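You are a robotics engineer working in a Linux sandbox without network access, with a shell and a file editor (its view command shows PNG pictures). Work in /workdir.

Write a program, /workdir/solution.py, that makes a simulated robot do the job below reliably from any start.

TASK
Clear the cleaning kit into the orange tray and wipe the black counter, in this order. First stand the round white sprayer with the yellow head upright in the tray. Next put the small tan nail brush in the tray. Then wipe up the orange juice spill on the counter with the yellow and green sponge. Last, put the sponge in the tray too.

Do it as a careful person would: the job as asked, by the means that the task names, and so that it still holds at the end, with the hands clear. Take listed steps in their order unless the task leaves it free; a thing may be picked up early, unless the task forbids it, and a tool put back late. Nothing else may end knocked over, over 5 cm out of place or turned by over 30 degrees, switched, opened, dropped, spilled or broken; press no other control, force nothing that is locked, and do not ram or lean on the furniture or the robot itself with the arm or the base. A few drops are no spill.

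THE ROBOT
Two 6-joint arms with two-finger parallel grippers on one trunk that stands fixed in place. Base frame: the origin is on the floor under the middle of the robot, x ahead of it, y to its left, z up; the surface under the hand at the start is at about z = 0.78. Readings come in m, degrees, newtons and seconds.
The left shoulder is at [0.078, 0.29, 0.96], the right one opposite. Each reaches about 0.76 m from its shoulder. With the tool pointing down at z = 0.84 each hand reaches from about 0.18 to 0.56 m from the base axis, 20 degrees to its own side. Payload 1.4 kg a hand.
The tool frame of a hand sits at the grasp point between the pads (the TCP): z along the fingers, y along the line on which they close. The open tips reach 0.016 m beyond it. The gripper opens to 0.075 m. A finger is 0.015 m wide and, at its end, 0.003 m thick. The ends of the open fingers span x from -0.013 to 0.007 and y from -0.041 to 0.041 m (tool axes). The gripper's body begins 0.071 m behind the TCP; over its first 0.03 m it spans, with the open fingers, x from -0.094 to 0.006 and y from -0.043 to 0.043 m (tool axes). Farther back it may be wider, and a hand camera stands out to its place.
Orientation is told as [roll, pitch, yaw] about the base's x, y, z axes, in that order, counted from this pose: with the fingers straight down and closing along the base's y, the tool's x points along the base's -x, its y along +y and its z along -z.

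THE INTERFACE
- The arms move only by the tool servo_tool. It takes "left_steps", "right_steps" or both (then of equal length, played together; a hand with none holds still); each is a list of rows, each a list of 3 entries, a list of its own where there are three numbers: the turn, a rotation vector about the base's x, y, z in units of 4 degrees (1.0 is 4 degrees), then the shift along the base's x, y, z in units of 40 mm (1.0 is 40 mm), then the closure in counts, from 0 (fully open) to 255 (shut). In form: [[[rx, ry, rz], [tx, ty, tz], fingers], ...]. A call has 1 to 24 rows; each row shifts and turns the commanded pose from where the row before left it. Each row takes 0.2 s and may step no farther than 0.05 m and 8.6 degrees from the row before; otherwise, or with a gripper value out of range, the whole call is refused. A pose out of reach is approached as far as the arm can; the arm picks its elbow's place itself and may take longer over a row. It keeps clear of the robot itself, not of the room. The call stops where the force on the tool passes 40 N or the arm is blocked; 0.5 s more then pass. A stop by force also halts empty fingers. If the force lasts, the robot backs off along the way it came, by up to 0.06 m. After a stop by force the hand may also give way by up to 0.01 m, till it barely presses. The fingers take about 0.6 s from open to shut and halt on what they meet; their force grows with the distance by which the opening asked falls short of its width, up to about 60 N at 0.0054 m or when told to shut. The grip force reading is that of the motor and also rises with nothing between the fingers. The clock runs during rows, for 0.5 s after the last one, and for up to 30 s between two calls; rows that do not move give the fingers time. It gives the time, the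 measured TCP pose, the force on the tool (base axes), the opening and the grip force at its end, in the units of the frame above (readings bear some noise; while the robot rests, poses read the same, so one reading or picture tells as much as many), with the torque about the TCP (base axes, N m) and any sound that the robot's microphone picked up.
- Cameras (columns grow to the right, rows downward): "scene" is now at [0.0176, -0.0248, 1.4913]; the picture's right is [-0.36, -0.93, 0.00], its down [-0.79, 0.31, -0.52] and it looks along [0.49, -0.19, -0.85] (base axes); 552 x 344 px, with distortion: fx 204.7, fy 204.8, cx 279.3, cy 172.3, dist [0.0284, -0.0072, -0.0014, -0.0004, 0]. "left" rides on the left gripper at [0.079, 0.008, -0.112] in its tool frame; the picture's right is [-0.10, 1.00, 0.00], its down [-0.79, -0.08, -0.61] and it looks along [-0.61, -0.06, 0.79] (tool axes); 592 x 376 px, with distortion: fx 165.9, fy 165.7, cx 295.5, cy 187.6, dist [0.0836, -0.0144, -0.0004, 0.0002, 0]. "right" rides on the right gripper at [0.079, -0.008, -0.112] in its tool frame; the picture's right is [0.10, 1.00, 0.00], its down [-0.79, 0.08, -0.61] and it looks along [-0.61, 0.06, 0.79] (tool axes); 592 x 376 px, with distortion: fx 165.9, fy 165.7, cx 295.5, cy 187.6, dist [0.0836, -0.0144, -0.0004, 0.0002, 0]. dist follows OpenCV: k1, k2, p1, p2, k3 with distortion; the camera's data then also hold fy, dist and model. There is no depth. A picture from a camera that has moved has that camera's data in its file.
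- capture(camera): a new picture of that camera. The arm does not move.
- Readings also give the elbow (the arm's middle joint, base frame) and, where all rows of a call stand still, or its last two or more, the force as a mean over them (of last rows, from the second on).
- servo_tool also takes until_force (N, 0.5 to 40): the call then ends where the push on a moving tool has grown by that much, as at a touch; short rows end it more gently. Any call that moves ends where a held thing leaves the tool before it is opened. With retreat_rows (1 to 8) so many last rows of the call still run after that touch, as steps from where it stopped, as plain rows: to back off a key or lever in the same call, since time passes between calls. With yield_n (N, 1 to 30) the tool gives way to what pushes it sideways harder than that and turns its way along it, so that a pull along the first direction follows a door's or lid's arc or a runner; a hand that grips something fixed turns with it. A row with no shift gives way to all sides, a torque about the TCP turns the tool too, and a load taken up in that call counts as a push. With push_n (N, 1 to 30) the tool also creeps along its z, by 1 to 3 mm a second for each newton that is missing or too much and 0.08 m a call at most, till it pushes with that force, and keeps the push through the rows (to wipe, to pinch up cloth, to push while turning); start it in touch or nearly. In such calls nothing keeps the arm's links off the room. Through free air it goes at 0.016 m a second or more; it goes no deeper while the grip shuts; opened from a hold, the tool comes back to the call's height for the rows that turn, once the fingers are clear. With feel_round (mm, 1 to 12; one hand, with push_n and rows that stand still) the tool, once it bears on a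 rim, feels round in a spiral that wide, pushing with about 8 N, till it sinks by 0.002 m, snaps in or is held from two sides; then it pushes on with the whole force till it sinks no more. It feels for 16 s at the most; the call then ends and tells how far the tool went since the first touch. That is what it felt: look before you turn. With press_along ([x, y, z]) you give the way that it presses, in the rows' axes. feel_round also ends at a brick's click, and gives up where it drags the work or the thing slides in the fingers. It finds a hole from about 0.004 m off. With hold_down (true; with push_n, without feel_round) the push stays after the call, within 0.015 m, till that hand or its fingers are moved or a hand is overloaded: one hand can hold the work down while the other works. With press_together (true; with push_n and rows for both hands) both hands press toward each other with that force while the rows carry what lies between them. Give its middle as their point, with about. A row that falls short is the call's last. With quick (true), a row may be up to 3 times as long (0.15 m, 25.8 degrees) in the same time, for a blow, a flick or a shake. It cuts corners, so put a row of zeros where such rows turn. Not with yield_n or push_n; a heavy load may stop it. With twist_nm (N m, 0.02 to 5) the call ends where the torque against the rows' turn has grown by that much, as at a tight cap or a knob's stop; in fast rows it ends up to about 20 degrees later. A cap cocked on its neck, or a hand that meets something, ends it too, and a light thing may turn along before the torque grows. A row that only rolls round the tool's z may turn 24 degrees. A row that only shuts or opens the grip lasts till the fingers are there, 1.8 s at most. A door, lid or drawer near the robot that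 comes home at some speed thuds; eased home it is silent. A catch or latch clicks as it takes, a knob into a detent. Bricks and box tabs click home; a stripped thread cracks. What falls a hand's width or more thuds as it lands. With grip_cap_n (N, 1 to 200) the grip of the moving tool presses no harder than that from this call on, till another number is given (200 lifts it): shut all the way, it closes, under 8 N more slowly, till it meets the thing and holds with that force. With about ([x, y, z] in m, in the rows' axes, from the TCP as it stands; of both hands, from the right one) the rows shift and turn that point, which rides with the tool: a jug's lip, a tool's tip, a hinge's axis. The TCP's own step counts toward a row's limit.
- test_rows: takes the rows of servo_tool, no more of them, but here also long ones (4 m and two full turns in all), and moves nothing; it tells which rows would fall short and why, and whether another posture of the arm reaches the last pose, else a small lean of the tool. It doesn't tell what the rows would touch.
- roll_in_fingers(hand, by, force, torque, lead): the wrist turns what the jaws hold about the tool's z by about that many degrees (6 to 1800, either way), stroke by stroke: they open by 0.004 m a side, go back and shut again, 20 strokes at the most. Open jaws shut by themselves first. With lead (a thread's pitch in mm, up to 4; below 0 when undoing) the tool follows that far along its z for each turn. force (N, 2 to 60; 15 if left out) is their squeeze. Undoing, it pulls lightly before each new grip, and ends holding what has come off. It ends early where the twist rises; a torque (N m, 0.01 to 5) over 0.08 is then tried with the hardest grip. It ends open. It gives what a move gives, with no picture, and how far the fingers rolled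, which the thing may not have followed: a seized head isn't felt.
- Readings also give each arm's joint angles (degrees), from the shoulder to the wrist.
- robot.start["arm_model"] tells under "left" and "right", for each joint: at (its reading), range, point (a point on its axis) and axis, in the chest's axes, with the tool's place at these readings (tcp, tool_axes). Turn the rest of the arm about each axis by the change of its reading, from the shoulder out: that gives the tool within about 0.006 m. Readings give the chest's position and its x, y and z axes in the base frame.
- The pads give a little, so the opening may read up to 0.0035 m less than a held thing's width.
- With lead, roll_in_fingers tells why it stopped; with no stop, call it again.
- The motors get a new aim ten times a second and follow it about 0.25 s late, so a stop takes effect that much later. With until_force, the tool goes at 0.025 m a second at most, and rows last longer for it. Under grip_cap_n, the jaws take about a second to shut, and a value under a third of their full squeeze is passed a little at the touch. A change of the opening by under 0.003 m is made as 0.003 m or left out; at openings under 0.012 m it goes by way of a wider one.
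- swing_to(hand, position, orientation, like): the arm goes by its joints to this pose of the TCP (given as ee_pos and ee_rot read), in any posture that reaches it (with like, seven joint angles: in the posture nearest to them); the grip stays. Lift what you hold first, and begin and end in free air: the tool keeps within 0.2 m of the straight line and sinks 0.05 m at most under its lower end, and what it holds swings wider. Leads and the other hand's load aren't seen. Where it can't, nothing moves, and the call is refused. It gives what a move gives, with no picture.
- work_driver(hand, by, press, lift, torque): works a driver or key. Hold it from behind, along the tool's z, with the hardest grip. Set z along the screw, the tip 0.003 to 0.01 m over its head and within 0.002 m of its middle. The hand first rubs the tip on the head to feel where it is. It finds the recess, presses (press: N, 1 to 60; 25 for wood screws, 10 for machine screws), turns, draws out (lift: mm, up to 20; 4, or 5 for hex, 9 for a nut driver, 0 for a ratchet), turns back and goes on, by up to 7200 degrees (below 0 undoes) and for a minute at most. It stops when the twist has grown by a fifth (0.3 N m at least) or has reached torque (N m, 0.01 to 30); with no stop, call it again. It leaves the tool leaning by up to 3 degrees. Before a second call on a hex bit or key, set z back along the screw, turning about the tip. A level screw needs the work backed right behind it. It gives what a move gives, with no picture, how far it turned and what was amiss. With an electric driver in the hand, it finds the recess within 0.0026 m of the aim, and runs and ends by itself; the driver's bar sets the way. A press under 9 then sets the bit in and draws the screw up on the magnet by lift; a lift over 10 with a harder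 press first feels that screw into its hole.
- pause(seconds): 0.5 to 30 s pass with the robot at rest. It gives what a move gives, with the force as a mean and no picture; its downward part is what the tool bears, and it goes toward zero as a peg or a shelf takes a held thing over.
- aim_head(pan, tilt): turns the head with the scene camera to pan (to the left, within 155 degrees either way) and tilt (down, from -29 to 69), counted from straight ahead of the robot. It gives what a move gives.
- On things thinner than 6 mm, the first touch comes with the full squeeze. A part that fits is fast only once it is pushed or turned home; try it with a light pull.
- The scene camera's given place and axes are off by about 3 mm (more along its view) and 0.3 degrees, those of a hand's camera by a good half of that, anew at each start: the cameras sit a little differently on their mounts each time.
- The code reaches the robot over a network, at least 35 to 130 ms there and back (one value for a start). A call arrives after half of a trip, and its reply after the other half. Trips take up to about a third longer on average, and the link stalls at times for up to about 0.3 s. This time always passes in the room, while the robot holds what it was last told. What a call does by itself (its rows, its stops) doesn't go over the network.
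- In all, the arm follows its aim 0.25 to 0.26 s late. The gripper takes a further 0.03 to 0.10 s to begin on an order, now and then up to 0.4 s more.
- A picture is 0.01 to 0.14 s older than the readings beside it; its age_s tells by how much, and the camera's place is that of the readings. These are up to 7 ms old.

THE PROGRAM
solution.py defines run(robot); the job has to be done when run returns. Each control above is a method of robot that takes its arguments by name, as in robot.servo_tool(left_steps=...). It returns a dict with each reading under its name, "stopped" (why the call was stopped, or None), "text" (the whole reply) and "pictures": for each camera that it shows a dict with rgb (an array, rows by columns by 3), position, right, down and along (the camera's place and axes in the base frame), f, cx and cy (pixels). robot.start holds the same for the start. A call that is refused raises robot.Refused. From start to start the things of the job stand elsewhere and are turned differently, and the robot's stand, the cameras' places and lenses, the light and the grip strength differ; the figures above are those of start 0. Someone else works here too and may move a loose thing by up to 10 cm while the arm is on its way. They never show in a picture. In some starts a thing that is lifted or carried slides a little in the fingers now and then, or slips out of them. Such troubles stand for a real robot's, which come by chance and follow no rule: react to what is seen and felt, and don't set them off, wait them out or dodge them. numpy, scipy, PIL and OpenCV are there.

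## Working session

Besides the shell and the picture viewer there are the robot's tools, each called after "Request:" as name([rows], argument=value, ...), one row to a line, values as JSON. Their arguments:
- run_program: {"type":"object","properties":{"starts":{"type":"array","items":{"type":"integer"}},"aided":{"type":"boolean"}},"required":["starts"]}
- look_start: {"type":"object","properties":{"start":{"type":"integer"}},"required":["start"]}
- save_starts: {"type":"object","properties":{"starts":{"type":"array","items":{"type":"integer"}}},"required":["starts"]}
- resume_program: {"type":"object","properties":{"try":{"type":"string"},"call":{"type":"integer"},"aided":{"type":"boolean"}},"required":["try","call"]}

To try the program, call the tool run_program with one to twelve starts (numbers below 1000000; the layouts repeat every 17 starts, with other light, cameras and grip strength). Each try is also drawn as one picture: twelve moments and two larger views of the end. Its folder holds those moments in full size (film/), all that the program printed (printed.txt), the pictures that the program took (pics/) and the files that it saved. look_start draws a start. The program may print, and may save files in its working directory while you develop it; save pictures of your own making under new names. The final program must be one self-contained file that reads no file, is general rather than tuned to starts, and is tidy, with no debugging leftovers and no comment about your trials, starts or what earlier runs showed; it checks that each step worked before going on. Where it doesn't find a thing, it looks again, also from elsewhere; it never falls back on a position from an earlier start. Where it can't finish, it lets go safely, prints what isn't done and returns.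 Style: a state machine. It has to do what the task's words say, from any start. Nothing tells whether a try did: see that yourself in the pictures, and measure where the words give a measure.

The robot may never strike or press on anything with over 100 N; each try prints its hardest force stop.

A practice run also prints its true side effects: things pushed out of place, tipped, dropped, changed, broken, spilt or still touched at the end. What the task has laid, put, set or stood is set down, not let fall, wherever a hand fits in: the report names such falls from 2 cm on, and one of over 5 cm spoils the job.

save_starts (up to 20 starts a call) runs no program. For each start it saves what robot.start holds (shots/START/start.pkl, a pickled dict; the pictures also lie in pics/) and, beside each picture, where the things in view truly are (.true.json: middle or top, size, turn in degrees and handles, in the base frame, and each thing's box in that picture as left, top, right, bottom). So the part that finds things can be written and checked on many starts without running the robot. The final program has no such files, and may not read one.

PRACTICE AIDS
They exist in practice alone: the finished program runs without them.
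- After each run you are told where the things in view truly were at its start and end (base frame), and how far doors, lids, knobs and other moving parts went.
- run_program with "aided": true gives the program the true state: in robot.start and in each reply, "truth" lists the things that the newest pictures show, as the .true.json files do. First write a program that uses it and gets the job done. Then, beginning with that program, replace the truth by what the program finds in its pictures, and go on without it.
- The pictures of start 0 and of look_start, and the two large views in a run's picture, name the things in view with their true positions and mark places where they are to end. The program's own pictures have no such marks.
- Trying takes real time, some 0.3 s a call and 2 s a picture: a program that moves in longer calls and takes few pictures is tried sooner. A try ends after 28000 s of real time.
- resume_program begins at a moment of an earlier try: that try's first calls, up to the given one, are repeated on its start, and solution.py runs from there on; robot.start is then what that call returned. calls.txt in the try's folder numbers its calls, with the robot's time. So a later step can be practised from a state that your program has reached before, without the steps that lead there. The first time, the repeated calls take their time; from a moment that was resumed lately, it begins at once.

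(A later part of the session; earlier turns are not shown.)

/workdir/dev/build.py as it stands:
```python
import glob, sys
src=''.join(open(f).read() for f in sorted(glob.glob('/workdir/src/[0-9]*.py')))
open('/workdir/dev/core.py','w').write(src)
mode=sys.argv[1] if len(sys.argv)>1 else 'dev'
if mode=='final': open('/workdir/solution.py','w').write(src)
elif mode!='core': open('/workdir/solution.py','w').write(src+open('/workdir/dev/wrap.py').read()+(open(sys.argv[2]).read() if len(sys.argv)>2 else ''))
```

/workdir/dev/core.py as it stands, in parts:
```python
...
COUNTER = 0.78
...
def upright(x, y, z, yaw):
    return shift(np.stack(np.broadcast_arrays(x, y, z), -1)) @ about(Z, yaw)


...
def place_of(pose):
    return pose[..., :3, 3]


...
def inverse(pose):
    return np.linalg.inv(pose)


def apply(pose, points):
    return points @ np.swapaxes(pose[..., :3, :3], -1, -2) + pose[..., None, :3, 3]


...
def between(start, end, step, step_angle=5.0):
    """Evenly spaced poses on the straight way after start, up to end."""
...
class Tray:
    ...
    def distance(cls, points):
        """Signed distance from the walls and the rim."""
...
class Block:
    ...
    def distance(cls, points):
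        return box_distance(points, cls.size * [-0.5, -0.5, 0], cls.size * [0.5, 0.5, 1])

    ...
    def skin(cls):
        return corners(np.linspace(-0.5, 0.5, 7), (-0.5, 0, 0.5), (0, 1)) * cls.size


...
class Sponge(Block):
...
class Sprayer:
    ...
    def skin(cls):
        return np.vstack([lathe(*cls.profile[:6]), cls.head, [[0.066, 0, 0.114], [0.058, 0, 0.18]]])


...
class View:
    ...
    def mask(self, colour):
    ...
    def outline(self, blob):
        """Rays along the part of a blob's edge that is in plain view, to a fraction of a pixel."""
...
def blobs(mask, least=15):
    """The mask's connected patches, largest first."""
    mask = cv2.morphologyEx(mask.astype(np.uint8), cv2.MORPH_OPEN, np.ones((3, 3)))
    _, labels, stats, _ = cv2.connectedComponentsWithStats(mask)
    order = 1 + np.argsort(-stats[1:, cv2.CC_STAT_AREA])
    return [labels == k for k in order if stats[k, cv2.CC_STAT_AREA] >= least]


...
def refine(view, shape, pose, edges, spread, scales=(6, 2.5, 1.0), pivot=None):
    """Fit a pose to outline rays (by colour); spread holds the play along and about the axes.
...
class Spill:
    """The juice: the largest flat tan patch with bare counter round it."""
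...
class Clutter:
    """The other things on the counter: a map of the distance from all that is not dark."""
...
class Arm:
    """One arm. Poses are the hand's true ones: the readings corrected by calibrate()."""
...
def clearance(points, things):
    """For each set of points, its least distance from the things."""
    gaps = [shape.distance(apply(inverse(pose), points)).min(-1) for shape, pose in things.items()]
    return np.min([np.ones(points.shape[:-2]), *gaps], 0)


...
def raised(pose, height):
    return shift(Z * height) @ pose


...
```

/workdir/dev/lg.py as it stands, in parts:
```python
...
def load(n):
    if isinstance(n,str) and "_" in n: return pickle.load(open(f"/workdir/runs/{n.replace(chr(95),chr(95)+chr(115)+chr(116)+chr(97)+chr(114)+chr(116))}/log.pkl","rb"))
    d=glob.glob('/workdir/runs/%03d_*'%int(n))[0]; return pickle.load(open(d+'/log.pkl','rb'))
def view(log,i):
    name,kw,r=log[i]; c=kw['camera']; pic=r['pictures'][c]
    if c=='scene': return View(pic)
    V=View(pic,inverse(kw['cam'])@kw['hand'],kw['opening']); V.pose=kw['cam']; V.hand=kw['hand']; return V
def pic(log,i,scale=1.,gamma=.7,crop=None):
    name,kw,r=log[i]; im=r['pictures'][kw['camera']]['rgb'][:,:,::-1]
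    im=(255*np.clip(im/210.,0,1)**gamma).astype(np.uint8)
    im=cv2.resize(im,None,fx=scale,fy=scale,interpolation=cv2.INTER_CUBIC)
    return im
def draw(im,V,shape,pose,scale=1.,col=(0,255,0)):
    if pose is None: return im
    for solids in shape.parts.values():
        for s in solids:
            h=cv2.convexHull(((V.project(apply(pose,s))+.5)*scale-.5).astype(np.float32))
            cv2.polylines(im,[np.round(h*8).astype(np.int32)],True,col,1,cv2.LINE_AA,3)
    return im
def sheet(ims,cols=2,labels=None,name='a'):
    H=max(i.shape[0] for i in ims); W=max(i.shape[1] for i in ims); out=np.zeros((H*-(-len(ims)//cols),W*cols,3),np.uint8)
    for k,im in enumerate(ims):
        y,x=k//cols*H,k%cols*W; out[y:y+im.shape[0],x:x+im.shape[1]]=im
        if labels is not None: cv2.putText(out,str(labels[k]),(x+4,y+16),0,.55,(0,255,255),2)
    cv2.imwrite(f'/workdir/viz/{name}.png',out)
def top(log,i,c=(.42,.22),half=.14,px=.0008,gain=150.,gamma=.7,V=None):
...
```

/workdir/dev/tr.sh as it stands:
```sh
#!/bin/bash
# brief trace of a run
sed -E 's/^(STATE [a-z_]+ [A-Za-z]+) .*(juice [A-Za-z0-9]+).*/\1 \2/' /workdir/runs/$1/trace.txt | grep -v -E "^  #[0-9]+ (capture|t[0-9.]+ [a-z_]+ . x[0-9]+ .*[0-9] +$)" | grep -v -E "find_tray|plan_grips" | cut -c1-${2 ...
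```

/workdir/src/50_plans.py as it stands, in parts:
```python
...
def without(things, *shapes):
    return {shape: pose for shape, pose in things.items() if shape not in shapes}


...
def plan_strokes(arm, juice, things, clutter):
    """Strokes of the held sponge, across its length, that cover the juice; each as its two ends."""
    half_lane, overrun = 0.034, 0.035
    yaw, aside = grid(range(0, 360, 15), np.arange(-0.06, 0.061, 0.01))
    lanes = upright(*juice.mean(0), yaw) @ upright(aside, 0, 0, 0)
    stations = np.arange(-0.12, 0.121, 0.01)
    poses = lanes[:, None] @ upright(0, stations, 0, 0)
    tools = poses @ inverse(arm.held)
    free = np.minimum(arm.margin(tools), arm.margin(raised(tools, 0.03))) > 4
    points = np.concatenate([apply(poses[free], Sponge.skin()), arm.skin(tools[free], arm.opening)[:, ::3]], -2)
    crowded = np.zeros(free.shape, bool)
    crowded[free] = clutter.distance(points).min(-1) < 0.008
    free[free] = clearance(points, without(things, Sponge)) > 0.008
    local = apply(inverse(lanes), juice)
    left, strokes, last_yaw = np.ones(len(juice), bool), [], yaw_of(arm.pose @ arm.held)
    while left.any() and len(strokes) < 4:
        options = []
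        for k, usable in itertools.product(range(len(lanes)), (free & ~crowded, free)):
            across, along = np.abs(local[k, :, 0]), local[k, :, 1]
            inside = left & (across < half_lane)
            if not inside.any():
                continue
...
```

Request:
run_program(starts=[36,53,20,23,27,21,17,22,33,25])

```text
start 36: the program ran to its end; ended at 185 s after 128 calls; force stops 0; side effects: none; picture: runs/020_start36/film.png
truly, at the start (base frame, m): water sprayer middle [0.46, -0.27, 0.851], turned -90.0 degrees; tray top [0.47, -0.03, 0.784], turned -90.0 degrees; nail brush middle [0.385, 0.258, 0.797], turned 98.0 degrees; sponge middle [0.623, 0.195, 0.796]; red trigger middle [0.46, -0.231, 0.924], turned to -0.0 degrees (shut 0.0, open 20.0); yellow spray head middle [0.46, -0.254, 0.88], turned -90.0 degrees; orange tray middle [0.47, -0.03, 0.809], turned -90.0 degrees; checked cloth middle [0.678, -0.184, 0.792], its own corners [[0.725, -0.123, 0.781], [0.601, -0.095, 0.781], [0.606, -0.281, 0.781], [0.718, -0.243, 0.781]], 52% lying open; empty soap carton middle [0.656, 0.384, 0.797], turned -104.0 degrees
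truly, at the end (base frame, m): water sprayer middle [0.506, -0.097, 0.855], turned -144.0 degrees; tray top [0.47, -0.03, 0.784], turned -90.0 degrees; nail brush middle [0.423, -0.056, 0.801], turned 90.0 degrees; sponge middle [0.486, 0.024, 0.8]
truly, parts that move: red trigger turns from 0 (shut) to 20 (open) degrees: -0 at the start, -0 to -0 on the way, -0 at the end; bathroom cleaner trigger turns from 0 (shut) to 20 (open) degrees: -0 at the start, -0 to -0 on the way, -0 at the end; top counter drawer slides from 0 (shut) to 420 (open) mm: 0 at the start, 0 to 0 on the way, 0 at the end; middle counter drawer slides from 0 (shut) to 420 (open) mm: 0 at the start, 0 to 0 on the way, 0 at the end; left cupboard door turns from 0 (shut) to 100 (open) degrees: 0 at the start, 0 to 0 on the way, 0 at the end
Done: the counter is wiped and the kit is in the tray.

start 53: the program ran to its end; ended at 180 s after 126 calls; force stops 0; side effects: none; picture: runs/020_start53/film.png
truly, at the start (base frame, m): water sprayer middle [0.46, -0.27, 0.851], turned -90.0 degrees; tray top [0.47, -0.03, 0.784], turned -90.0 degrees; nail brush middle [0.385, 0.258, 0.797], turned 98.0 degrees; sponge middle [0.623, 0.195, 0.796]; red trigger middle [0.46, -0.231, 0.924], turned to -0.0 degrees (shut 0.0, open 20.0); yellow spray head middle [0.46, -0.254, 0.88], turned -90.0 degrees; orange tray middle [0.47, -0.03, 0.809], turned -90.0 degrees; checked cloth middle [0.678, -0.184, 0.792], its own corners [[0.725, -0.123, 0.781], [0.601, -0.095, 0.781], [0.606, -0.281, 0.781], [0.718, -0.243, 0.781]], 52% lying open
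truly, at the end (base frame, m): water sprayer middle [0.499, -0.094, 0.855], turned -147.0 degrees; tray top [0.47, -0.03, 0.784], turned -90.0 degrees; nail brush middle [0.422, -0.028, 0.801], turned 90.0 degrees; sponge middle [0.496, 0.016, 0.8]
truly, parts that move: red trigger turns from 0 (shut) to 20 (open) degrees: -0 at the start, -0 to -0 on the way, -0 at the end; bathroom cleaner trigger turns from 0 (shut) to 20 (open) degrees: -0 at the start, -0 to -0 on the way, -0 at the end; top counter drawer slides from 0 (shut) to 420 (open) mm: 0 at the start, 0 to 0 on the way, 0 at the end; middle counter drawer slides from 0 (shut) to 420 (open) mm: 0 at the start, 0 to 0 on the way, 0 at the end; left cupboard door turns from 0 (shut) to 100 (open) degrees: 0 at the start, 0 to 0 on the way, 0 at the end
Done: the counter is wiped and the kit is in the tray.

start 20: the program ran to its end; ended at 178 s after 120 calls; force stops 0; side effects: none; picture: runs/020_start20/film.png
truly, at the start (base frame, m): water sprayer middle [0.36, -0.22, 0.851], turned -90.0 degrees; tray top [0.33, 0.014, 0.784], turned 90.0 degrees; nail brush middle [0.297, 0.327, 0.797], turned -120.0 degrees; sponge middle [0.564, 0.228, 0.796]; yellow spray head middle [0.36, -0.204, 0.88], turned -90.0 degrees; red trigger middle [0.36, -0.181, 0.924], turned to -0.0 degrees (shut 0.0, open 20.0); orange tray middle [0.33, 0.014, 0.809], turned 90.0 degrees; empty soap carton middle [0.556, 0.434, 0.797], turned -104.0 degrees; red-striped cloth middle [0.615, 0.065, 0.781], its own corners [[0.504, 0.154, 0.782], [0.515, -0.039, 0.782], [0.725, -0.02, 0.781], [0.712, 0.17, 0.782]], 97% lying open; bathroom cleaner trigger middle [0.743, 0.254, 1.005],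 turned to -0.0 degrees (shut 0.0, open 20.0); top counter drawer middle [0.454, 0.415, 0.63], slid to 0.0 (shut 0.0, open 0.42); bathroom cleaner middle [0.755, 0.22, 0.915], turned -70.0 degrees; checked cloth middle [0.578, -0.134, 0.792], its own corners [[0.625, -0.073, 0.781], [0.501, -0.045, 0.781], [0.506, -0.231, 0.781], [0.618, -0.193, 0.781]], 52% lying open; laundry capsule middle [0.541, 0.583, 0.794], turned 4.0 degrees
truly, at the end (base frame, m): water sprayer middle [0.364, -0.051, 0.855], turned -132.0 degrees; tray top [0.33, 0.014, 0.784], turned 90.0 degrees; nail brush middle [0.377, 0.067, 0.801], turned 90.0 degrees; sponge middle [0.303, 0.043, 0.8]; empty soap carton middle [0.556, 0.434, 0.797], turned -104.0 degrees; laundry capsule middle [0.541, 0.583, 0.794], turned 4.0 degrees; laundry capsule middle [0.539, 0.626, 0.794], turned -2.0 degrees; capsule box middle [0.57, 0.605, 0.8], turned -90.0 degrees; yellow spray head middle [0.375, -0.039, 0.884], turned -132.0 degrees; laundry capsule middle [0.601, 0.584, 0.794], turned -4.0 degrees
truly, parts that move: red trigger turns from 0 (shut) to 20 (open) degrees: -0 at the start, -0 to -0 on the way, -0 at the end; bathroom cleaner trigger turns from 0 (shut) to 20 (open) degrees: -0 at the start, -0 to -0 on the way, -0 at the end; top counter drawer slides from 0 (shut) to 420 (open) mm: 0 at the start, 0 to 0 on the way, 0 at the end; middle counter drawer slides from 0 (shut) to 420 (open) mm: 0 at the start, 0 to 0 on the way, 0 at the end; left cupboard door turns from 0 (shut) to 100 (open) degrees: 0 at the start, 0 to 0 on the way, 0 at the end
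Done: the counter is wiped and the kit is in the tray.

start 23: the program ran to its end; ended at 190 s after 129 calls; force stops 0; side effects: none; picture: runs/020_start23/film.png
truly, at the start (base frame, m): water sprayer middle [0.41, -0.22, 0.851], turned -90.0 degrees; tray top [0.384, 0.058, 0.784], turned -83.0 degrees; nail brush middle [0.321, 0.291, 0.797], turned 177.0 degrees; sponge middle [0.574, 0.251, 0.796]; yellow spray head middle [0.41, -0.204, 0.88], turned -90.0 degrees; red trigger middle [0.41, -0.181, 0.924], turned to -0.0 degrees (shut 0.0, open 20.0); orange tray middle [0.384, 0.058, 0.809], turned -83.0 degrees
truly, at the end (base frame, m): water sprayer middle [0.425, -0.002, 0.855], turned -141.0 degrees; tray top [0.384, 0.058, 0.784], turned -83.0 degrees; nail brush middle [0.418, 0.106, 0.801], turned 96.0 degrees; sponge middle [0.345, 0.095, 0.8]; empty soap carton middle [0.606, 0.434, 0.797], turned -104.0 degrees; laundry capsule middle [0.591, 0.583, 0.794], turned 4.0 degrees
truly, parts that move: red trigger turns from 0 (shut) to 20 (open) degrees: -0 at the start, -0 to -0 on the way, -0 at the end; bathroom cleaner trigger turns from 0 (shut) to 20 (open) degrees: -0 at the start, -0 to -0 on the way, -0 at the end; top counter drawer slides from 0 (shut) to 420 (open) mm: 0 at the start, 0 to 0 on the way, 0 at the end; middle counter drawer slides from 0 (shut) to 420 (open) mm: 0 at the start, 0 to 0 on the way, 0 at the end; left cupboard door turns from 0 (shut) to 100 (open) degrees: 0 at the start, 0 to 0 on the way, 0 at the end
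Done: the counter is wiped and the kit is in the tray.

start 27: the program ran to its end; ended at 225 s after 154 calls; force stops 0; side effects: none; picture: runs/020_start27/film.png
truly, at the start (base frame, m): water sprayer middle [0.46, -0.27, 0.851], turned -90.0 degrees; tray top [0.47, -0.03, 0.784], turned -90.0 degrees; nail brush middle [0.365, 0.174, 0.797], turned 106.0 degrees; sponge middle [0.707, 0.194, 0.796]; yellow spray head middle [0.46, -0.254, 0.88], turned -90.0 degrees; red trigger middle [0.46, -0.231, 0.924], turned to -0.0 degrees (shut 0.0, open 20.0); orange tray middle [0.47, -0.03, 0.809], turned -90.0 degrees
truly, at the end (base frame, m): water sprayer middle [0.503, -0.095, 0.855], turned -147.0 degrees; tray top [0.47, -0.03, 0.784], turned -90.0 degrees; nail brush middle [0.423, -0.037, 0.801], turned 91.0 degrees; sponge middle [0.498, 0.01, 0.8]
truly, parts that move: red trigger turns from 0 (shut) to 20 (open) degrees: -0 at the start, -0 to -0 on the way, -0 at the end; bathroom cleaner trigger turns from 0 (shut) to 20 (open) degrees: -0 at the start, -0 to -0 on the way, -0 at the end; top counter drawer slides from 0 (shut) to 420 (open) mm: 0 at the start, 0 to 0 on the way, 0 at the end; middle counter drawer slides from 0 (shut) to 420 (open) mm: 0 at the start, 0 to 0 on the way, 0 at the end; left cupboard door turns from 0 (shut) to 100 (open) degrees: 0 at the start, 0 to 0 on the way, 0 at the end
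Setback in grasp: the nail brush has been moved
Done: the counter is wiped and the kit is in the tray.

start 21: the program ran to its end; ended at 194 s after 146 calls; force stops 0; side effects: none; picture: runs/020_start21/film.png
truly, at the start (base frame, m): water sprayer middle [0.46, -0.22, 0.851], turned -90.0 degrees; tray top [0.449, 0.029, 0.784], turned 89.0 degrees; nail brush middle [0.366, 0.311, 0.797], turned 7.0 degrees; sponge middle [0.678, 0.272, 0.796]; yellow spray head middle [0.46, -0.204, 0.88], turned -90.0 degrees; red trigger middle [0.46, -0.181, 0.924], turned to -0.0 degrees (shut 0.0, open 20.0); orange tray middle [0.449, 0.029, 0.809], turned 89.0 degrees
truly, at the end (base frame, m): water sprayer middle [0.474, -0.035, 0.855], turned -149.0 degrees; tray top [0.45, 0.03, 0.784], turned 89.0 degrees; nail brush middle [0.502, 0.077, 0.801], turned -90.0 degrees; sponge middle [0.435, 0.067, 0.8]
truly, parts that move: red trigger turns from 0 (shut) to 20 (open) degrees: -0 at the start, -0 to -0 on the way, -0 at the end; bathroom cleaner trigger turns from 0 (shut) to 20 (open) degrees: -0 at the start, -0 to -0 on the way, -0 at the end; top counter drawer slides from 0 (shut) to 420 (open) mm: 0 at the start, 0 to 0 on the way, 0 at the end; middle counter drawer slides from 0 (shut) to 420 (open) mm: 0 at the start, 0 to 0 on the way, 0 at the end; left cupboard door turns from 0 (shut) to 100 (open) degrees: 0 at the start, 0 to 0 on the way, 0 at the end
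Done: the counter is wiped and the kit is in the tray.

start 17: the program ran to its end; ended at 213 s after 148 calls; force stops 0; side effects: none; picture: runs/020_start17/film.png
truly, at the start (base frame, m): water sprayer middle [0.46, -0.27, 0.851], turned -90.0 degrees; tray top [0.443, -0.057, 0.784], turned 4.0 degrees; nail brush middle [0.44, 0.14, 0.797], turned -15.0 degrees; sponge middle [0.664, 0.201, 0.796]; red trigger middle [0.46, -0.231, 0.924], turned to -0.0 degrees (shut 0.0, open 20.0); yellow spray head middle [0.46, -0.254, 0.88], turned -90.0 degrees; orange tray middle [0.443, -0.057, 0.809], turned 4.0 degrees; checked cloth middle [0.678, -0.184, 0.792], its own corners [[0.725, -0.123, 0.781], [0.601, -0.095, 0.781], [0.606, -0.281, 0.781], [0.718, -0.243, 0.781]], 52% lying open
truly, at the end (base frame, m): water sprayer middle [0.507, -0.09, 0.855], turned -159.0 degrees; tray top [0.443, -0.057, 0.784], turned 4.0 degrees; nail brush middle [0.42, -0.014, 0.801], turned 4.0 degrees; sponge middle [0.411, -0.089, 0.8]
truly, parts that move: red trigger turns from 0 (shut) to 20 (open) degrees: -0 at the start, -0 to -0 on the way, -0 at the end; bathroom cleaner trigger turns from 0 (shut) to 20 (open) degrees: -0 at the start, -0 to -0 on the way, -0 at the end; top counter drawer slides from 0 (shut) to 420 (open) mm: 0 at the start, 0 to 0 on the way, 0 at the end; left cupboard door turns from 0 (shut) to 100 (open) degrees: 0 at the start, 0 to 0 on the way, 0 at the end; middle counter drawer slides from 0 (shut) to 420 (open) mm: 0 at the start, 0 to 0 on the way, 0 at the end
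Done: the counter is wiped and the kit is in the tray.

start 22: the program ran to its end; ended at 219 s after 152 calls; force stops 0; side effects: none; picture: runs/020_start22/film.png
truly, at the start (base frame, m): water sprayer middle [0.41, -0.32, 0.851], turned -90.0 degrees; tray top [0.414, -0.068, 0.784], turned -98.0 degrees; nail brush middle [0.328, 0.16, 0.797], turned -142.0 degrees; sponge middle [0.618, 0.197, 0.796]; yellow spray head middle [0.41, -0.304, 0.88], turned -90.0 degrees; red trigger middle [0.41, -0.281, 0.924], turned to -0.0 degrees (shut 0.0, open 20.0); orange tray middle [0.414, -0.068, 0.809], turned -98.0 degrees; empty soap carton middle [0.606, 0.334, 0.797], turned -104.0 degrees; top counter drawer middle [0.504, 0.315, 0.63], slid to 0.0 (shut 0.0, open 0.42)
truly, at the end (base frame, m): water sprayer middle [0.437, -0.139, 0.855], turned -150.0 degrees; tray top [0.414, -0.068, 0.784], turned -98.0 degrees; nail brush middle [0.461, -0.019, 0.801], turned 83.0 degrees; sponge middle [0.389, -0.031, 0.8]; yellow spray head middle [0.451, -0.131, 0.884], turned -150.0 degrees; laundry capsule middle [0.591, 0.483, 0.794], turned 4.0 degrees; laundry capsule middle [0.589, 0.526, 0.794], turned -2.0 degrees; red trigger middle [0.471, -0.119, 0.928], turned to -0.0 degrees (shut 0.0, open 20.0); empty soap carton middle [0.606, 0.334, 0.797], turned -104.0 degrees; capsule box middle [0.62, 0.505, 0.8], turned -90.0 degrees
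truly, parts that move: red trigger turns from 0 (shut) to 20 (open) degrees: -0 at the start, -0 to -0 on the way, -0 at the end; top counter drawer slides from 0 (shut) to 420 (open) mm: 0 at the start, 0 to 0 on the way, 0 at the end; bathroom cleaner trigger turns from 0 (shut) to 20 (open) degrees: -0 at the start, -0 to -0 on the way, -0 at the end; middle counter drawer slides from 0 (shut) to 420 (open) mm: 0 at the start, 0 to 0 on the way, 0 at the end; left cupboard door turns from 0 (shut) to 100 (open) degrees: 0 at the start, 0 to 0 on the way, 0 at the end
Done: the counter is wiped and the kit is in the tray.

start 33: the program ran to its end; ended at 196 s after 143 calls; force stops 0; side effects: none; picture: runs/020_start33/film.png
truly, at the start (base frame, m): water sprayer middle [0.46, -0.27, 0.851], turned -90.0 degrees; tray top [0.47, -0.03, 0.784], turned -90.0 degrees; nail brush middle [0.37, 0.178, 0.797], turned 138.0 degrees; sponge middle [0.642, 0.262, 0.796]; yellow spray head middle [0.46, -0.254, 0.88], turned -90.0 degrees; red trigger middle [0.46, -0.231, 0.924], turned to -0.0 degrees (shut 0.0, open 20.0); orange tray middle [0.47, -0.03, 0.809], turned -90.0 degrees; empty soap carton middle [0.656, 0.384, 0.797], turned -104.0 degrees
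truly, at the end (base frame, m): water sprayer middle [0.501, -0.097, 0.855], turned -147.0 degrees; tray top [0.47, -0.03, 0.784], turned -90.0 degrees; nail brush middle [0.424, -0.024, 0.801], turned 91.0 degrees; sponge middle [0.5, 0.009, 0.8]
truly, parts that move: red trigger turns from 0 (shut) to 20 (open) degrees: -0 at the start, -0 to -0 on the way, -0 at the end; bathroom cleaner trigger turns from 0 (shut) to 20 (open) degrees: -0 at the start, -0 to -0 on the way, -0 at the end; top counter drawer slides from 0 (shut) to 420 (open) mm: 0 at the start, 0 to 0 on the way, 0 at the end; left cupboard door turns from 0 (shut) to 100 (open) degrees: 0 at the start, 0 to 0 on the way, 0 at the end
Done: the counter is wiped and the kit is in the tray.

start 25: the program ran to its end; ended at 194 s after 127 calls; force stops 0; side effects: none; picture: runs/020_start25/film.png
truly, at the start (base frame, m): water sprayer middle [0.36, -0.27, 0.851], turned -90.0 degrees; tray top [0.359, 0.0, 0.784], turned -84.0 degrees; nail brush middle [0.296, 0.286, 0.797], turned -122.0 degrees; sponge middle [0.595, 0.177, 0.796]; red trigger middle [0.36, -0.231, 0.924], turned to -0.0 degrees (shut 0.0, open 20.0); yellow spray head middle [0.36, -0.254, 0.88], turned -90.0 degrees; orange tray middle [0.359, 0.0, 0.809], turned -84.0 degrees; empty soap carton middle [0.556, 0.384, 0.797], turned -104.0 degrees; checked cloth middle [0.578, -0.184, 0.792], its own corners [[0.625, -0.123, 0.781], [0.501, -0.095, 0.781], [0.506, -0.281, 0.781], [0.618, -0.243, 0.781]], 52% lying open; red-striped cloth middle [0.615, 0.015, 0.781], its own corners [[0.504, 0.104, 0.782], [0.516, -0.089, 0.782], [0.725, -0.07, 0.781], [0.712, 0.12, 0.782]], 97% lying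 open; top counter drawer middle [0.454, 0.365, 0.63], slid to 0.0 (shut 0.0, open 0.42)
truly, at the end (base frame, m): water sprayer middle [0.399, -0.072, 0.855], turned -142.0 degrees; tray top [0.36, -0.013, 0.784], turned -85.0 degrees; nail brush middle [0.402, 0.045, 0.801], turned 95.0 degrees; sponge middle [0.33, 0.005, 0.8]; laundry capsule middle [0.541, 0.533, 0.794], turned 4.0 degrees; empty soap carton middle [0.556, 0.384, 0.797], turned -104.0 degrees; laundry capsule middle [0.539, 0.576, 0.794], turned -2.0 degrees; capsule box middle [0.57, 0.555, 0.8], turned -90.0 degrees; laundry capsule middle [0.601, 0.534, 0.794], turned -4.0 degrees; yellow spray head middle [0.412, -0.062, 0.884], turned -142.0 degrees; laundry capsule middle [0.6, 0.577, 0.794], turned 3.0 degrees
truly, parts that move: red trigger turns from 0 (shut) to 20 (open) degrees: -0 at the start, -0 to -0 on the way, -0 at the end; top counter drawer slides from 0 (shut) to 420 (open) mm: 0 at the start, 0 to 0 on the way, 0 at the end; bathroom cleaner trigger turns from 0 (shut) to 20 (open) degrees: -0 at the start, -0 to -0 on the way, -0 at the end; middle counter drawer slides from 0 (shut) to 420 (open) mm: 0 at the start, 0 to 0 on the way, 0 at the end; left cupboard door turns from 0 (shut) to 100 (open) degrees: 0 at the start, 0 to 0 on the way, 0 at the end
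Done: the counter is wiped and the kit is in the tray.
```

```bash
cd /workdir; cat > dev/t38.py <<'E'
import sys; sys.path.insert(0,'/workdir/dev')
from lg import *
import glob,os
ims=[];labels=[]
for d in sorted(glob.glob('/workdir/runs/%s_*'%sys.argv[1])):
    log=pickle.load(open(d+'/log.pkl','rb'))
    sc=[i for i,e in enumerate(log) if e[0]=='capture' and e[1]['camera']=='scene']
    snap=[s[1] for e in log for s in e[1].get('states',[])][-1]
    c=snap['spill']['outset'].mean(0)[:2] if snap['spill'] else (.42,.22)
    ims.append(np.hstack([top(log,sc[0],c,.11,.0014),top(log,sc[-1],c,.11,.0014)])); labels.append(os.path.basename(d)[9:])
sheet(ims,4,labels)
E
python3 dev/t38.py 020; dev/tr.sh 020_start25 200 | tail -42; grep find_tray runs/020_start25/trace.txt
```

```text
  #58 t86.5 servo l x1  [0.2895, 0.2753, 0.8187] [-3.5, -18.4, 57.1] [0.4, -2.1, 0.9] 0.0621 0.0   err 1.4 0.6 -0.1
  #59 t87.3 servo l x1  [0.2935, 0.2787, 0.8125] [-3.6, -18.5, 57.2] [-2.0, -1.3, 1.6] 0.0621 0.1   err -0.9 -0.9 -0.5
  #62 t90.9 servo l x4  [0.292, 0.2784, 0.8378] [-3.3, -18.1, 57.0] [-0.4, 1.0, -3.5] 0.0351 59.6   err 1.0 0.8 -1.3
STATE stow Brush juice None
    plan_spot (0.400 0.063 0.784 y-84 t0)
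  #68 t104.5 servo l x7  [0.3962, 0.0534, 0.8429] [0.7, -24.2, -86.8] [0.7, 0.4, 1.6] 0.0351 58.9   err 0.2 -1.5 -0.1
  #70 t105.7 servo l x2  [0.3985, 0.0533, 0.829] [1.1, -24.2, -87.2] [0.1, 0.0, 1.1] 0.0351 59.1   err 0.2 0.7 0.8
  #72 t107.5 servo l x5  [0.3965, 0.0534, 0.8179] [1.0, -24.2, -86.6] [-0.5, 1.7, 5.0] 0.0351 59.7   err -1.5 -1.3 -4.8
  #74 t110.9 servo l x6  [0.3933, 0.0777, 0.8787] [1.0, -24.1, -86.8] [-0.4, -0.5, -2.9] 0.0481 0.0   err 2.0 -1.0 4.5
STATE survey Brush juice None
STATE reach Sponge juice 654
    look_closely (0.590 0.179 0.785 y28 t0)
STATE grasp Sponge juice 654
  #80 t122.7 servo l x3  [0.571, 0.1646, 0.8538] [-3.3, -24.9, 27.1] [0.9, 0.0, 1.5] 0.0751 0.0   err -0.5 2.4 -0.5
  #81 t123.5 servo l x1  [0.5716, 0.1613, 0.8512] [-3.6, -24.6, 27.0] [-7.2, 2.2, 0.0] 0.0751 0.1   err 1.6 -0.8 1.5
    look_closely (0.590 0.179 0.784 y28 t0)
  #83 t124.6 servo l x1  [0.5752, 0.1643, 0.8467] [-3.8, -24.9, 27.4] [1.8, -1.3, 2.9] 0.0751 0.0   err -1.2 0.3 0.0
  #84 t125.4 servo l x1  [0.576, 0.1667, 0.8368] [-3.2, -24.3, 27.3] [-8.8, 3.0, 0.7] 0.0751 0.0   err 1.4 2.0 1.8
  #85 t126.2 servo l x1  [0.577, 0.1647, 0.8352] [-3.4, -24.9, 26.8] [7.1, -2.2, -1.1] 0.0751 0.1   err 2.1 -0.2 3.3
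  #86 t127.1 servo l x1  [0.5787, 0.1653, 0.8418] [-3.9, -25.1, 27.6] [4.3, -1.9, -2.1] 0.0751 0.0   err -2.3 -0.5 -1.9
  #87 t127.9 servo l x1  [0.5811, 0.1658, 0.8378] [-4.0, -25.3, 27.2] [-6.4, 1.4, 1.7] 0.0751 0.0   err -2.6 -1.2 -5.1
  #88 t128.8 servo l x1  [0.5807, 0.1673, 0.8286] [-3.8, -25.0, 27.3] [0.7, -0.3, 3.1] 0.0751 0.1   err 1.0 0.3 3.3
  #89 t129.6 servo l x1  [0.5795, 0.1659, 0.8327] [-3.4, -24.8, 27.0] [-8.8, 3.0, -0.1] 0.0751 0.1   err 0.7 -0.3 -1.2
  #90 t130.4 servo l x1  [0.5826, 0.169, 0.824] [-3.4, -24.8, 27.1] [-1.8, -1.4, 0.0] 0.0751 0.1   err 0.7 0.9 0.6
  #91 t131.3 servo l x1  [0.5866, 0.171, 0.818] [-3.4, -24.9, 27.2] [-10.1, 1.6, 0.1] 0.0751 0.1   err -0.7 0.8 -0.0
  #93 t133.1 servo l x6  [0.5886, 0.1704, 0.8198] [-3.9, -25.1, 27.5] [-0.6, -0.1, 1.3] 0.04 5.3 stopped in row 2 (left hand): the held thing left the tool; the commanded pose is now the measured one 
  #94 t134.6 servo l x4  [0.5885, 0.1699, 0.8407] [-3.7, -24.8, 27.3] [13.8, -4.6, -1.8] 0.04 4.7   err 2.0 -0.4 3.6
STATE wipe Sponge juice 654
    plan_strokes [['(0.479 0.188 0.780 y60 t0)', '(0.332 0.273 0.780 y60 t0)'], ['(0.367 0.195 0.780 y-30 t0)', '(0.432 0.307 0.780 y-30 t0)'], ['(0.371 0.193 0.780 y-90 t0)', '(0.451 0.193 0.780 y-90
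STATE inspect Sponge juice 654
STATE stow Sponge juice 0
    plan_spot (0.328 0.031 0.784 y-84 t0)
    plan_spot (0.329 0.018 0.784 y-85 t0)
  #116 t180.2 servo l x7  [0.323, 0.0061, 0.8476] [0.3, -29.5, -88.2] [0.2, 0.6, 1.4] 0.0397 4.4   err -1.2 -1.2 -0.1
  #118 t181.4 servo l x2  [0.3251, 0.0069, 0.8352] [0.7, -29.2, -88.4] [0.6, 0.2, 3.0] 0.0397 4.1   err -0.8 0.9 -1.0
  #120 t183.2 servo l x5  [0.3251, 0.0044, 0.8246] [1.2, -30.0, -88.4] [0.2, 0.9, 7.8] 0.04 5.0   err -5.8 0.8 -5.6
  #123 t187.9 servo l x6  [0.3219, 0.0299, 0.8733] [1.2, -29.6, -88.6] [-0.3, -0.4, -1.6] 0.0751 0.0   err 1.7 -1.0 0.9
    sponge_lies_flat True
  #125 t189.1 servo l x2  [0.3225, 0.035, 0.8884] [2.0, -30.3, -88.7] [-0.6, -0.7, -2.8] 0.0751 0.0   err -0.4 0.1 -0.6
STATE survey Sponge juice 0
STATE finish Sponge juice 0
cpu 14.784727583
    find_tray (0.361 0.004 0.780 y96 t0)
    find_tray (0.361 0.004 0.780 y96 t0)
    find_tray (0.361 0.004 0.780 y96 t0)
    find_tray (0.361 0.004 0.780 y96 t0)
    find_tray (0.361 0.004 0.780 y96 t0)
    find_tray (0.361 0.004 0.780 y96 t0)
    find_tray (0.361 0.004 0.780 y96 t0)
    find_tray (0.361 -0.009 0.780 y95 t0)
    find_tray (0.361 -0.009 0.780 y95 t0)
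    find_tray (0.361 -0.009 0.780 y95 t0)
```

View /workdir/viz/a.png

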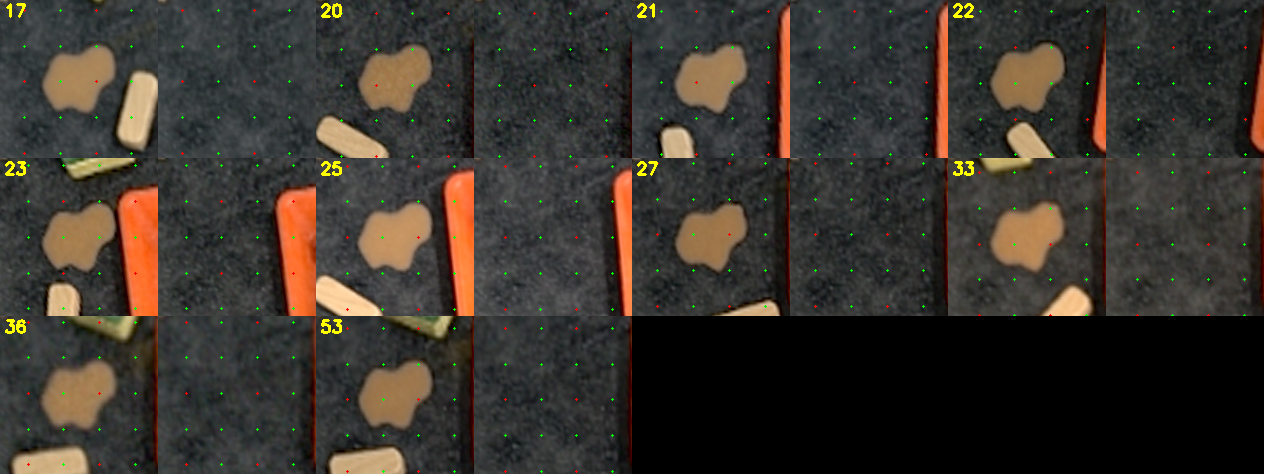

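```bash
cd /workdir; sed -n '/STATE wipe/,/STATE stow/p' runs/020_start25/trace.txt | cut -c1-260; python3 - <<'E'
import sys; sys.path.insert(0,'/workdir/dev')
from lg import *
log=load('020_25')
ids=[i for i in range(94,113) if log[i][0]=='capture']
T=[s[1] for e in log[:100] for s in e[1].get('states',[])][-1]['things']['Tray']
ims=[]
for i in ids[:6]:
    V=view(log,i); im=draw(pic(log,i),V,Tray,T)
    if log[i][1].get('held') is not None: im=draw(im,V,Sponge,V.hand@log[i][1]['held'],col=(255,0,255))
    ims.append(im)
sheet(ims,2,ids)
E
```

```text
STATE wipe Sponge {'Tray': '(0.361 0.004 0.780 y96 t0)', 'Sprayer': '(0.406 -0.058 0.784 y38 t0)', 'Brush': '(0.404 0.061 0.784 y97 t0)', 'Sponge': '(0.590 0.179 0.780 y28 t0)'} juice 654 cpu 9.6
    plan_strokes [['(0.479 0.188 0.780 y60 t0)', '(0.332 0.273 0.780 y60 t0)'], ['(0.367 0.195 0.780 y-30 t0)', '(0.432 0.307 0.780 y-30 t0)'], ['(0.371 0.193 0.780 y-90 t0)', '(0.451 0.193 0.780 y-90 t0)']]
  #96 t138.1 servo l x12  [0.4616, 0.1878, 0.842] [-3.8, -22.6, 59.4] [0.3, -0.8, 1.7] 0.04 5.0  
  #97 t143.6 servo l x24  [0.4408, 0.2033, 0.811] [1.0, -24.4, 57.4] [-7.2, 3.4, 5.1] 0.04 5.7  
  #98 t146.2 servo l x10  [0.4249, 0.2071, 0.8406] [-2.2, -22.8, 58.9] [2.1, -0.2, -2.4] 0.04 4.2  
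  #99 capture left
  #100 t151.2 servo l x21  [0.3767, 0.2036, 0.844] [-2.2, -28.3, -32.0] [0.1, -0.4, 1.4] 0.04 4.6  
  #101 t156.6 servo l x24  [0.3929, 0.2177, 0.8223] [-2.3, -30.6, -32.6] [-0.2, -0.5, -1.8] 0.04 5.1  
  #102 t157.9 servo l x3  [0.3878, 0.2235, 0.8469] [-1.9, -29.2, -32.3] [-0.3, 0.2, -4.2] 0.04 4.8  
  #103 capture left
  #104 t161.5 servo l x14  [0.3957, 0.187, 0.8471] [4.7, -28.4, -93.8] [0.6, 0.2, 4.2] 0.04 5.3  
  #105 t166.2 servo l x20  [0.4093, 0.1818, 0.8416] [1.8, -30.0, -93.2] [-4.1, 0.4, -1.7] 0.0397 4.3  
  #106 capture left
STATE inspect Sponge {'Tray': '(0.361 0.004 0.780 y96 t0)', 'Sprayer': '(0.406 -0.058 0.784 y38 t0)', 'Brush': '(0.404 0.061 0.784 y97 t0)', 'Sponge': '(0.590 0.179 0.780 y28 t0)'} juice 654 cpu 10.2
  #107 capture scene
  #108 t169.0 servo l x9  [0.507, 0.2099, 0.8694] [4.4, -27.9, -93.9] [1.2, -0.6, 2.1] 0.0397 3.7  
  #109 capture scene
STATE stow Sponge {'Tray': '(0.361 0.004 0.780 y96 t0)', 'Sprayer': '(0.406 -0.058 0.784 y38 t0)', 'Brush': '(0.404 0.061 0.784 y97 t0)', 'Sponge': '(0.590 0.179 0.780 y28 t0)'} juice 0 cpu 10.3
```

View /workdir/viz/a.png

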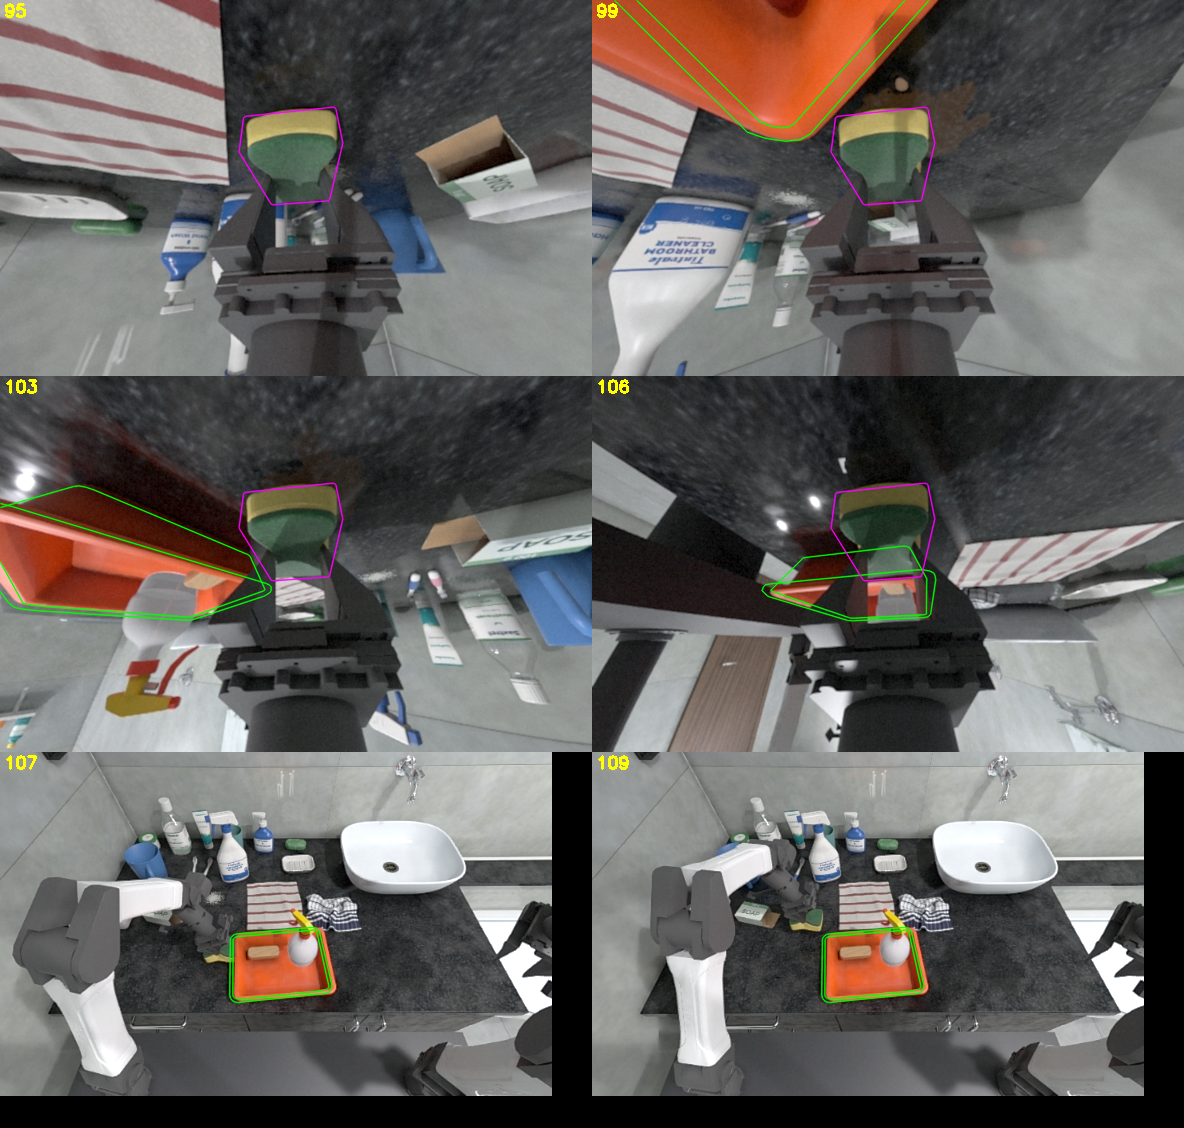

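```bash
cd /workdir; python3 dev/build.py core; python3 - <<'E'
import sys; sys.path.insert(0,'/workdir/dev')
from lg import *
log=load('020_25')
snap=[s[1] for e in log[:100] for s in e[1].get('states',[])][-1]
T=snap['things']['Tray']
for i in (99,103,106,107):
    V=view(log,i); rays=np.vstack([V.outline(b) for b in blobs(V.mask('orange'),100)[:2]])
    p,sh=refine(V,Tray,T,{'orange':rays},(0.02,0.02,0,0,0,3)); print(i,place_of(p)-place_of(T),sh)
class R: start=log[0][2]
A=Arm(R,'left'); d=snap['arms']['left']; A.joint_error,A.base_error,A.held=d['joint_error'],d['base_error'],d['held']
for e in [(0.479,0.188,60),(0.367,0.195,-30),(0.371,0.193,-90),(0.451,0.193,-90)]:
    P=upright(e[0],e[1],COUNTER,e[2])
    for h in(-.008,0,.015,.03):
        Q=raised(P,h); sk=A.skin(Q@inverse(A.held),.04); g=Tray.distance(apply(inverse(T),sk)); k=g.argmin()
        print(e,h,'sponge %.4f hand %.4f'%(clearance(apply(Q,Sponge.skin()),{Tray:T}),g.min()),apply(inverse(Q@inverse(A.held)),sk)[k])
E
```

```text
99 [-0.0018  0.0009  0.    ] 1.0
103 [0.0023 0.0052 0.    ] 0.2550607287449393
106 [ 0.0056 -0.0068  0.    ] 0.3697916666666667
107 [ 0.0007 -0.0135  0.    ] 0.6407766990291263
(0.479, 0.188, 60) -0.008 sponge 0.0238 hand 0.0218 [ 0.01   0.016 -0.058]
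(0.479, 0.188, 60) 0 sponge 0.0181 hand 0.0245 [ 0.101 -0.021 -0.107]
(0.479, 0.188, 60) 0.015 sponge 0.0086 hand 0.0311 [ 0.0109  0.02   -0.048 ]
(0.479, 0.188, 60) 0.03 sponge 0.0094 hand 0.0346 [ 0.0106  0.02   -0.04  ]
(0.367, 0.195, -30) -0.008 sponge 0.0121 hand 0.0120 [-0.0358 -0.0322 -0.024 ]
(0.367, 0.195, -30) 0 sponge 0.0098 hand 0.0142 [-0.0358 -0.0322 -0.024 ]
(0.367, 0.195, -30) 0.015 sponge 0.0010 hand 0.0179 [-0.0242 -0.0278 -0.008 ]
(0.367, 0.195, -30) 0.03 sponge 0.0040 hand 0.0217 [-0.0187 -0.026  -0.    ]
(0.371, 0.193, -90) -0.008 sponge 0.0131 hand 0.0234 [-0.0416  0.0344 -0.032 ]
(0.371, 0.193, -90) 0 sponge 0.0109 hand 0.0247 [-0.0358  0.0322 -0.024 ]
(0.371, 0.193, -90) 0.015 sponge 0.0010 hand 0.0279 [-0.0242  0.0278 -0.008 ]
(0.371, 0.193, -90) 0.03 sponge 0.0040 hand 0.0307 [-0.0187  0.026   0.    ]
(0.451, 0.193, -90) -0.008 sponge 0.0115 hand 0.0214 [-0.0358 -0.02   -0.024 ]
(0.451, 0.193, -90) 0 sponge 0.0092 hand 0.0227 [-0.0358 -0.02   -0.024 ]
(0.451, 0.193, -90) 0.015 sponge 0.0010 hand 0.0253 [-0.0242 -0.02   -0.008 ]
(0.451, 0.193, -90) 0.03 sponge 0.0040 hand 0.0280 [-0.0187 -0.02   -0.    ]
```

```bash
cd /workdir; cat > dev/t39.py <<'E'
import sys; sys.path.insert(0,'/workdir/dev')
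from lg import *
import glob,os,core
def snaps(pattern,state):
    for d in sorted(sum([glob.glob('/workdir/runs/%s_*'%p) for p in pattern],[])):
        if not os.path.exists(d+'/log.pkl'): continue
        log=pickle.load(open(d+'/log.pkl','rb'))
        for i,e in enumerate(log):
            for name,s in e[1].get('states',[]):
                if name!=state: continue
                class R: start=log[0][2]
                try: A=Arm(R,s['side'])
                except Exception: continue
                a=s['arms'][s['side']]
                for k in('joint_error','base_error','held','read_pose','opening'): setattr(A,k,a[k])
                A.load=a['load'] and getattr(core,a['load'])
                things={getattr(core,k):v for k,v in s['things'].items()}
                spill=clutter=None
                if s['spill']:
                    spill=Spill.__new__(Spill); vars(spill).update(s['spill']); clutter=Clutter.__new__(Clutter); vars(clutter).update(s['clutter'])
                yield os.path.basename(d),i,log,A,things,spill,clutter,s
if __name__=='__main__':
  for name,i,log,A,things,spill,clutter,s in snaps(sys.argv[1:],'wipe'):
    t=time.time(); st=plan_strokes(A,spill.juice,things,clutter); cov=np.zeros(len(spill.juice),bool); room=[]
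    for a,b in st:
        P=np.concatenate([[a],between(a,b,.005)])
        cov|=(Sponge.distance(apply(inverse(P),spill.juice+[0,0,.016]))<-.008).any(0)
        room.append('%.0f/%.0f'%(1000*np.linalg.norm(place_of(a-b)),1000*min(clearance(apply(raised(P,h),Sponge.skin()),without(things,Sponge)).min() for h in(0,.015,.03))))
    print(name,len(spill.juice),'cover %.3f'%cov.mean(),room,'%.1fs'%(time.time()-t))
E
python3 dev/t39.py 014 018 020 > /tmp/a.txt
python3 - <<'E'
p='/workdir/src/50_plans.py'; s=open(p).read()
s=s.replace('''    points = np.concatenate([apply(poses[free], Sponge.skin()), arm.skin(tools[free], arm.opening)[:, ::3]], -2)
    crowded = np.zeros(free.shape, bool)
    crowded[free] = clutter.distance(points).min(-1) < 0.008
    free[free] = clearance(points, without(things, Sponge)) > 0.008
''','''    sponge = np.vstack([Sponge.skin(), Sponge.skin() + 0.02 * Z])
    points = np.concatenate([apply(poses[free], sponge), arm.skin(tools[free], arm.opening)[:, ::3]], -2)
    crowded = np.zeros(free.shape, bool)
    crowded[free] = clutter.distance(points).min(-1) < 0.008
    free[free] = clearance(points, without(things, Sponge)) > 0.008
''')
open(p,'w').write(s)
E
python3 dev/build.py core; python3 dev/t39.py 014 018 020 > /tmp/b.txt; paste /tmp/a.txt /tmp/b.txt | sed -E "s/[',]//g; s/\t[0-9_a-z]+ [0-9]+/\t| /"
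```

```text
014_start10 359 cover 1.000 [160/2 150/23] 0.4s	|  cover 1.000 [150/10 150/23] 0.4s
014_start11 499 cover 1.000 [160/1 140/72 60/33] 0.4s	|  cover 1.000 [150/8 140/72 60/33] 0.4s
014_start12 679 cover 1.000 [160/1 140/74 60/114] 0.4s	|  cover 1.000 [150/10 140/74 60/114] 0.4s
014_start14 437 cover 1.000 [170/7 150/32] 0.3s	|  cover 1.000 [170/20 150/26] 0.4s
014_start15 559 cover 1.000 [160/1 160/74 130/39] 0.4s	|  cover 1.000 [150/11 160/74 130/39] 0.4s
014_start16 441 cover 1.000 [160/1 140/73 60/114] 0.3s	|  cover 1.000 [150/10 140/73 60/114] 0.3s
014_start3 652 cover 1.000 [170/27 140/20] 0.4s	|  cover 1.000 [170/27 140/20] 0.4s
018_start13 405 cover 1.000 [160/1 160/54 60/94] 0.3s	|  cover 1.000 [150/8 160/54 60/94] 0.4s
018_start2 458 cover 1.000 [160/1 130/72] 0.3s	|  cover 1.000 [150/9 130/72] 0.3s
018_start6 649 cover 1.000 [150/27 130/67 110/1] 0.4s	|  cover 1.000 [150/27 130/67 100/13] 0.3s
020_start17 606 cover 1.000 [170/43 150/78] 0.3s	|  cover 1.000 [170/43 150/78] 0.4s
020_start20 676 cover 1.000 [170/25 140/18] 0.4s	|  cover 1.000 [170/25 140/18] 0.3s
020_start21 352 cover 1.000 [170/1 140/5] 0.3s	|  cover 1.000 [170/30 140/12 60/22] 0.3s
020_start22 536 cover 1.000 [180/26 150/6 140/1] 0.3s	|  cover 1.000 [180/26 140/16 120/34] 0.5s
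020_start23 498 cover 1.000 [160/22 170/5 80/2 60/51] 0.4s	|  cover 1.000 [160/22 110/66 110/12] 0.4s
020_start25 654 cover 1.000 [170/7 130/1 80/1] 0.3s	|  cover 1.000 [170/17 140/14 80/15 80/75] 0.5s
020_start27 433 cover 1.000 [160/1 120/72] 0.3s	|  cover 1.000 [150/8 120/72] 0.3s
020_start33 499 cover 1.000 [160/3 160/18] 0.3s	|  cover 1.000 [150/11 160/18] 0.3s
020_start36 385 cover 1.000 [160/2 150/15] 0.3s	|  cover 1.000 [150/10 150/15] 0.3s
020_start53 378 cover 1.000 [160/2 150/24] 0.3s	|  cover 1.000 [150/10 150/24] 0.3s
```

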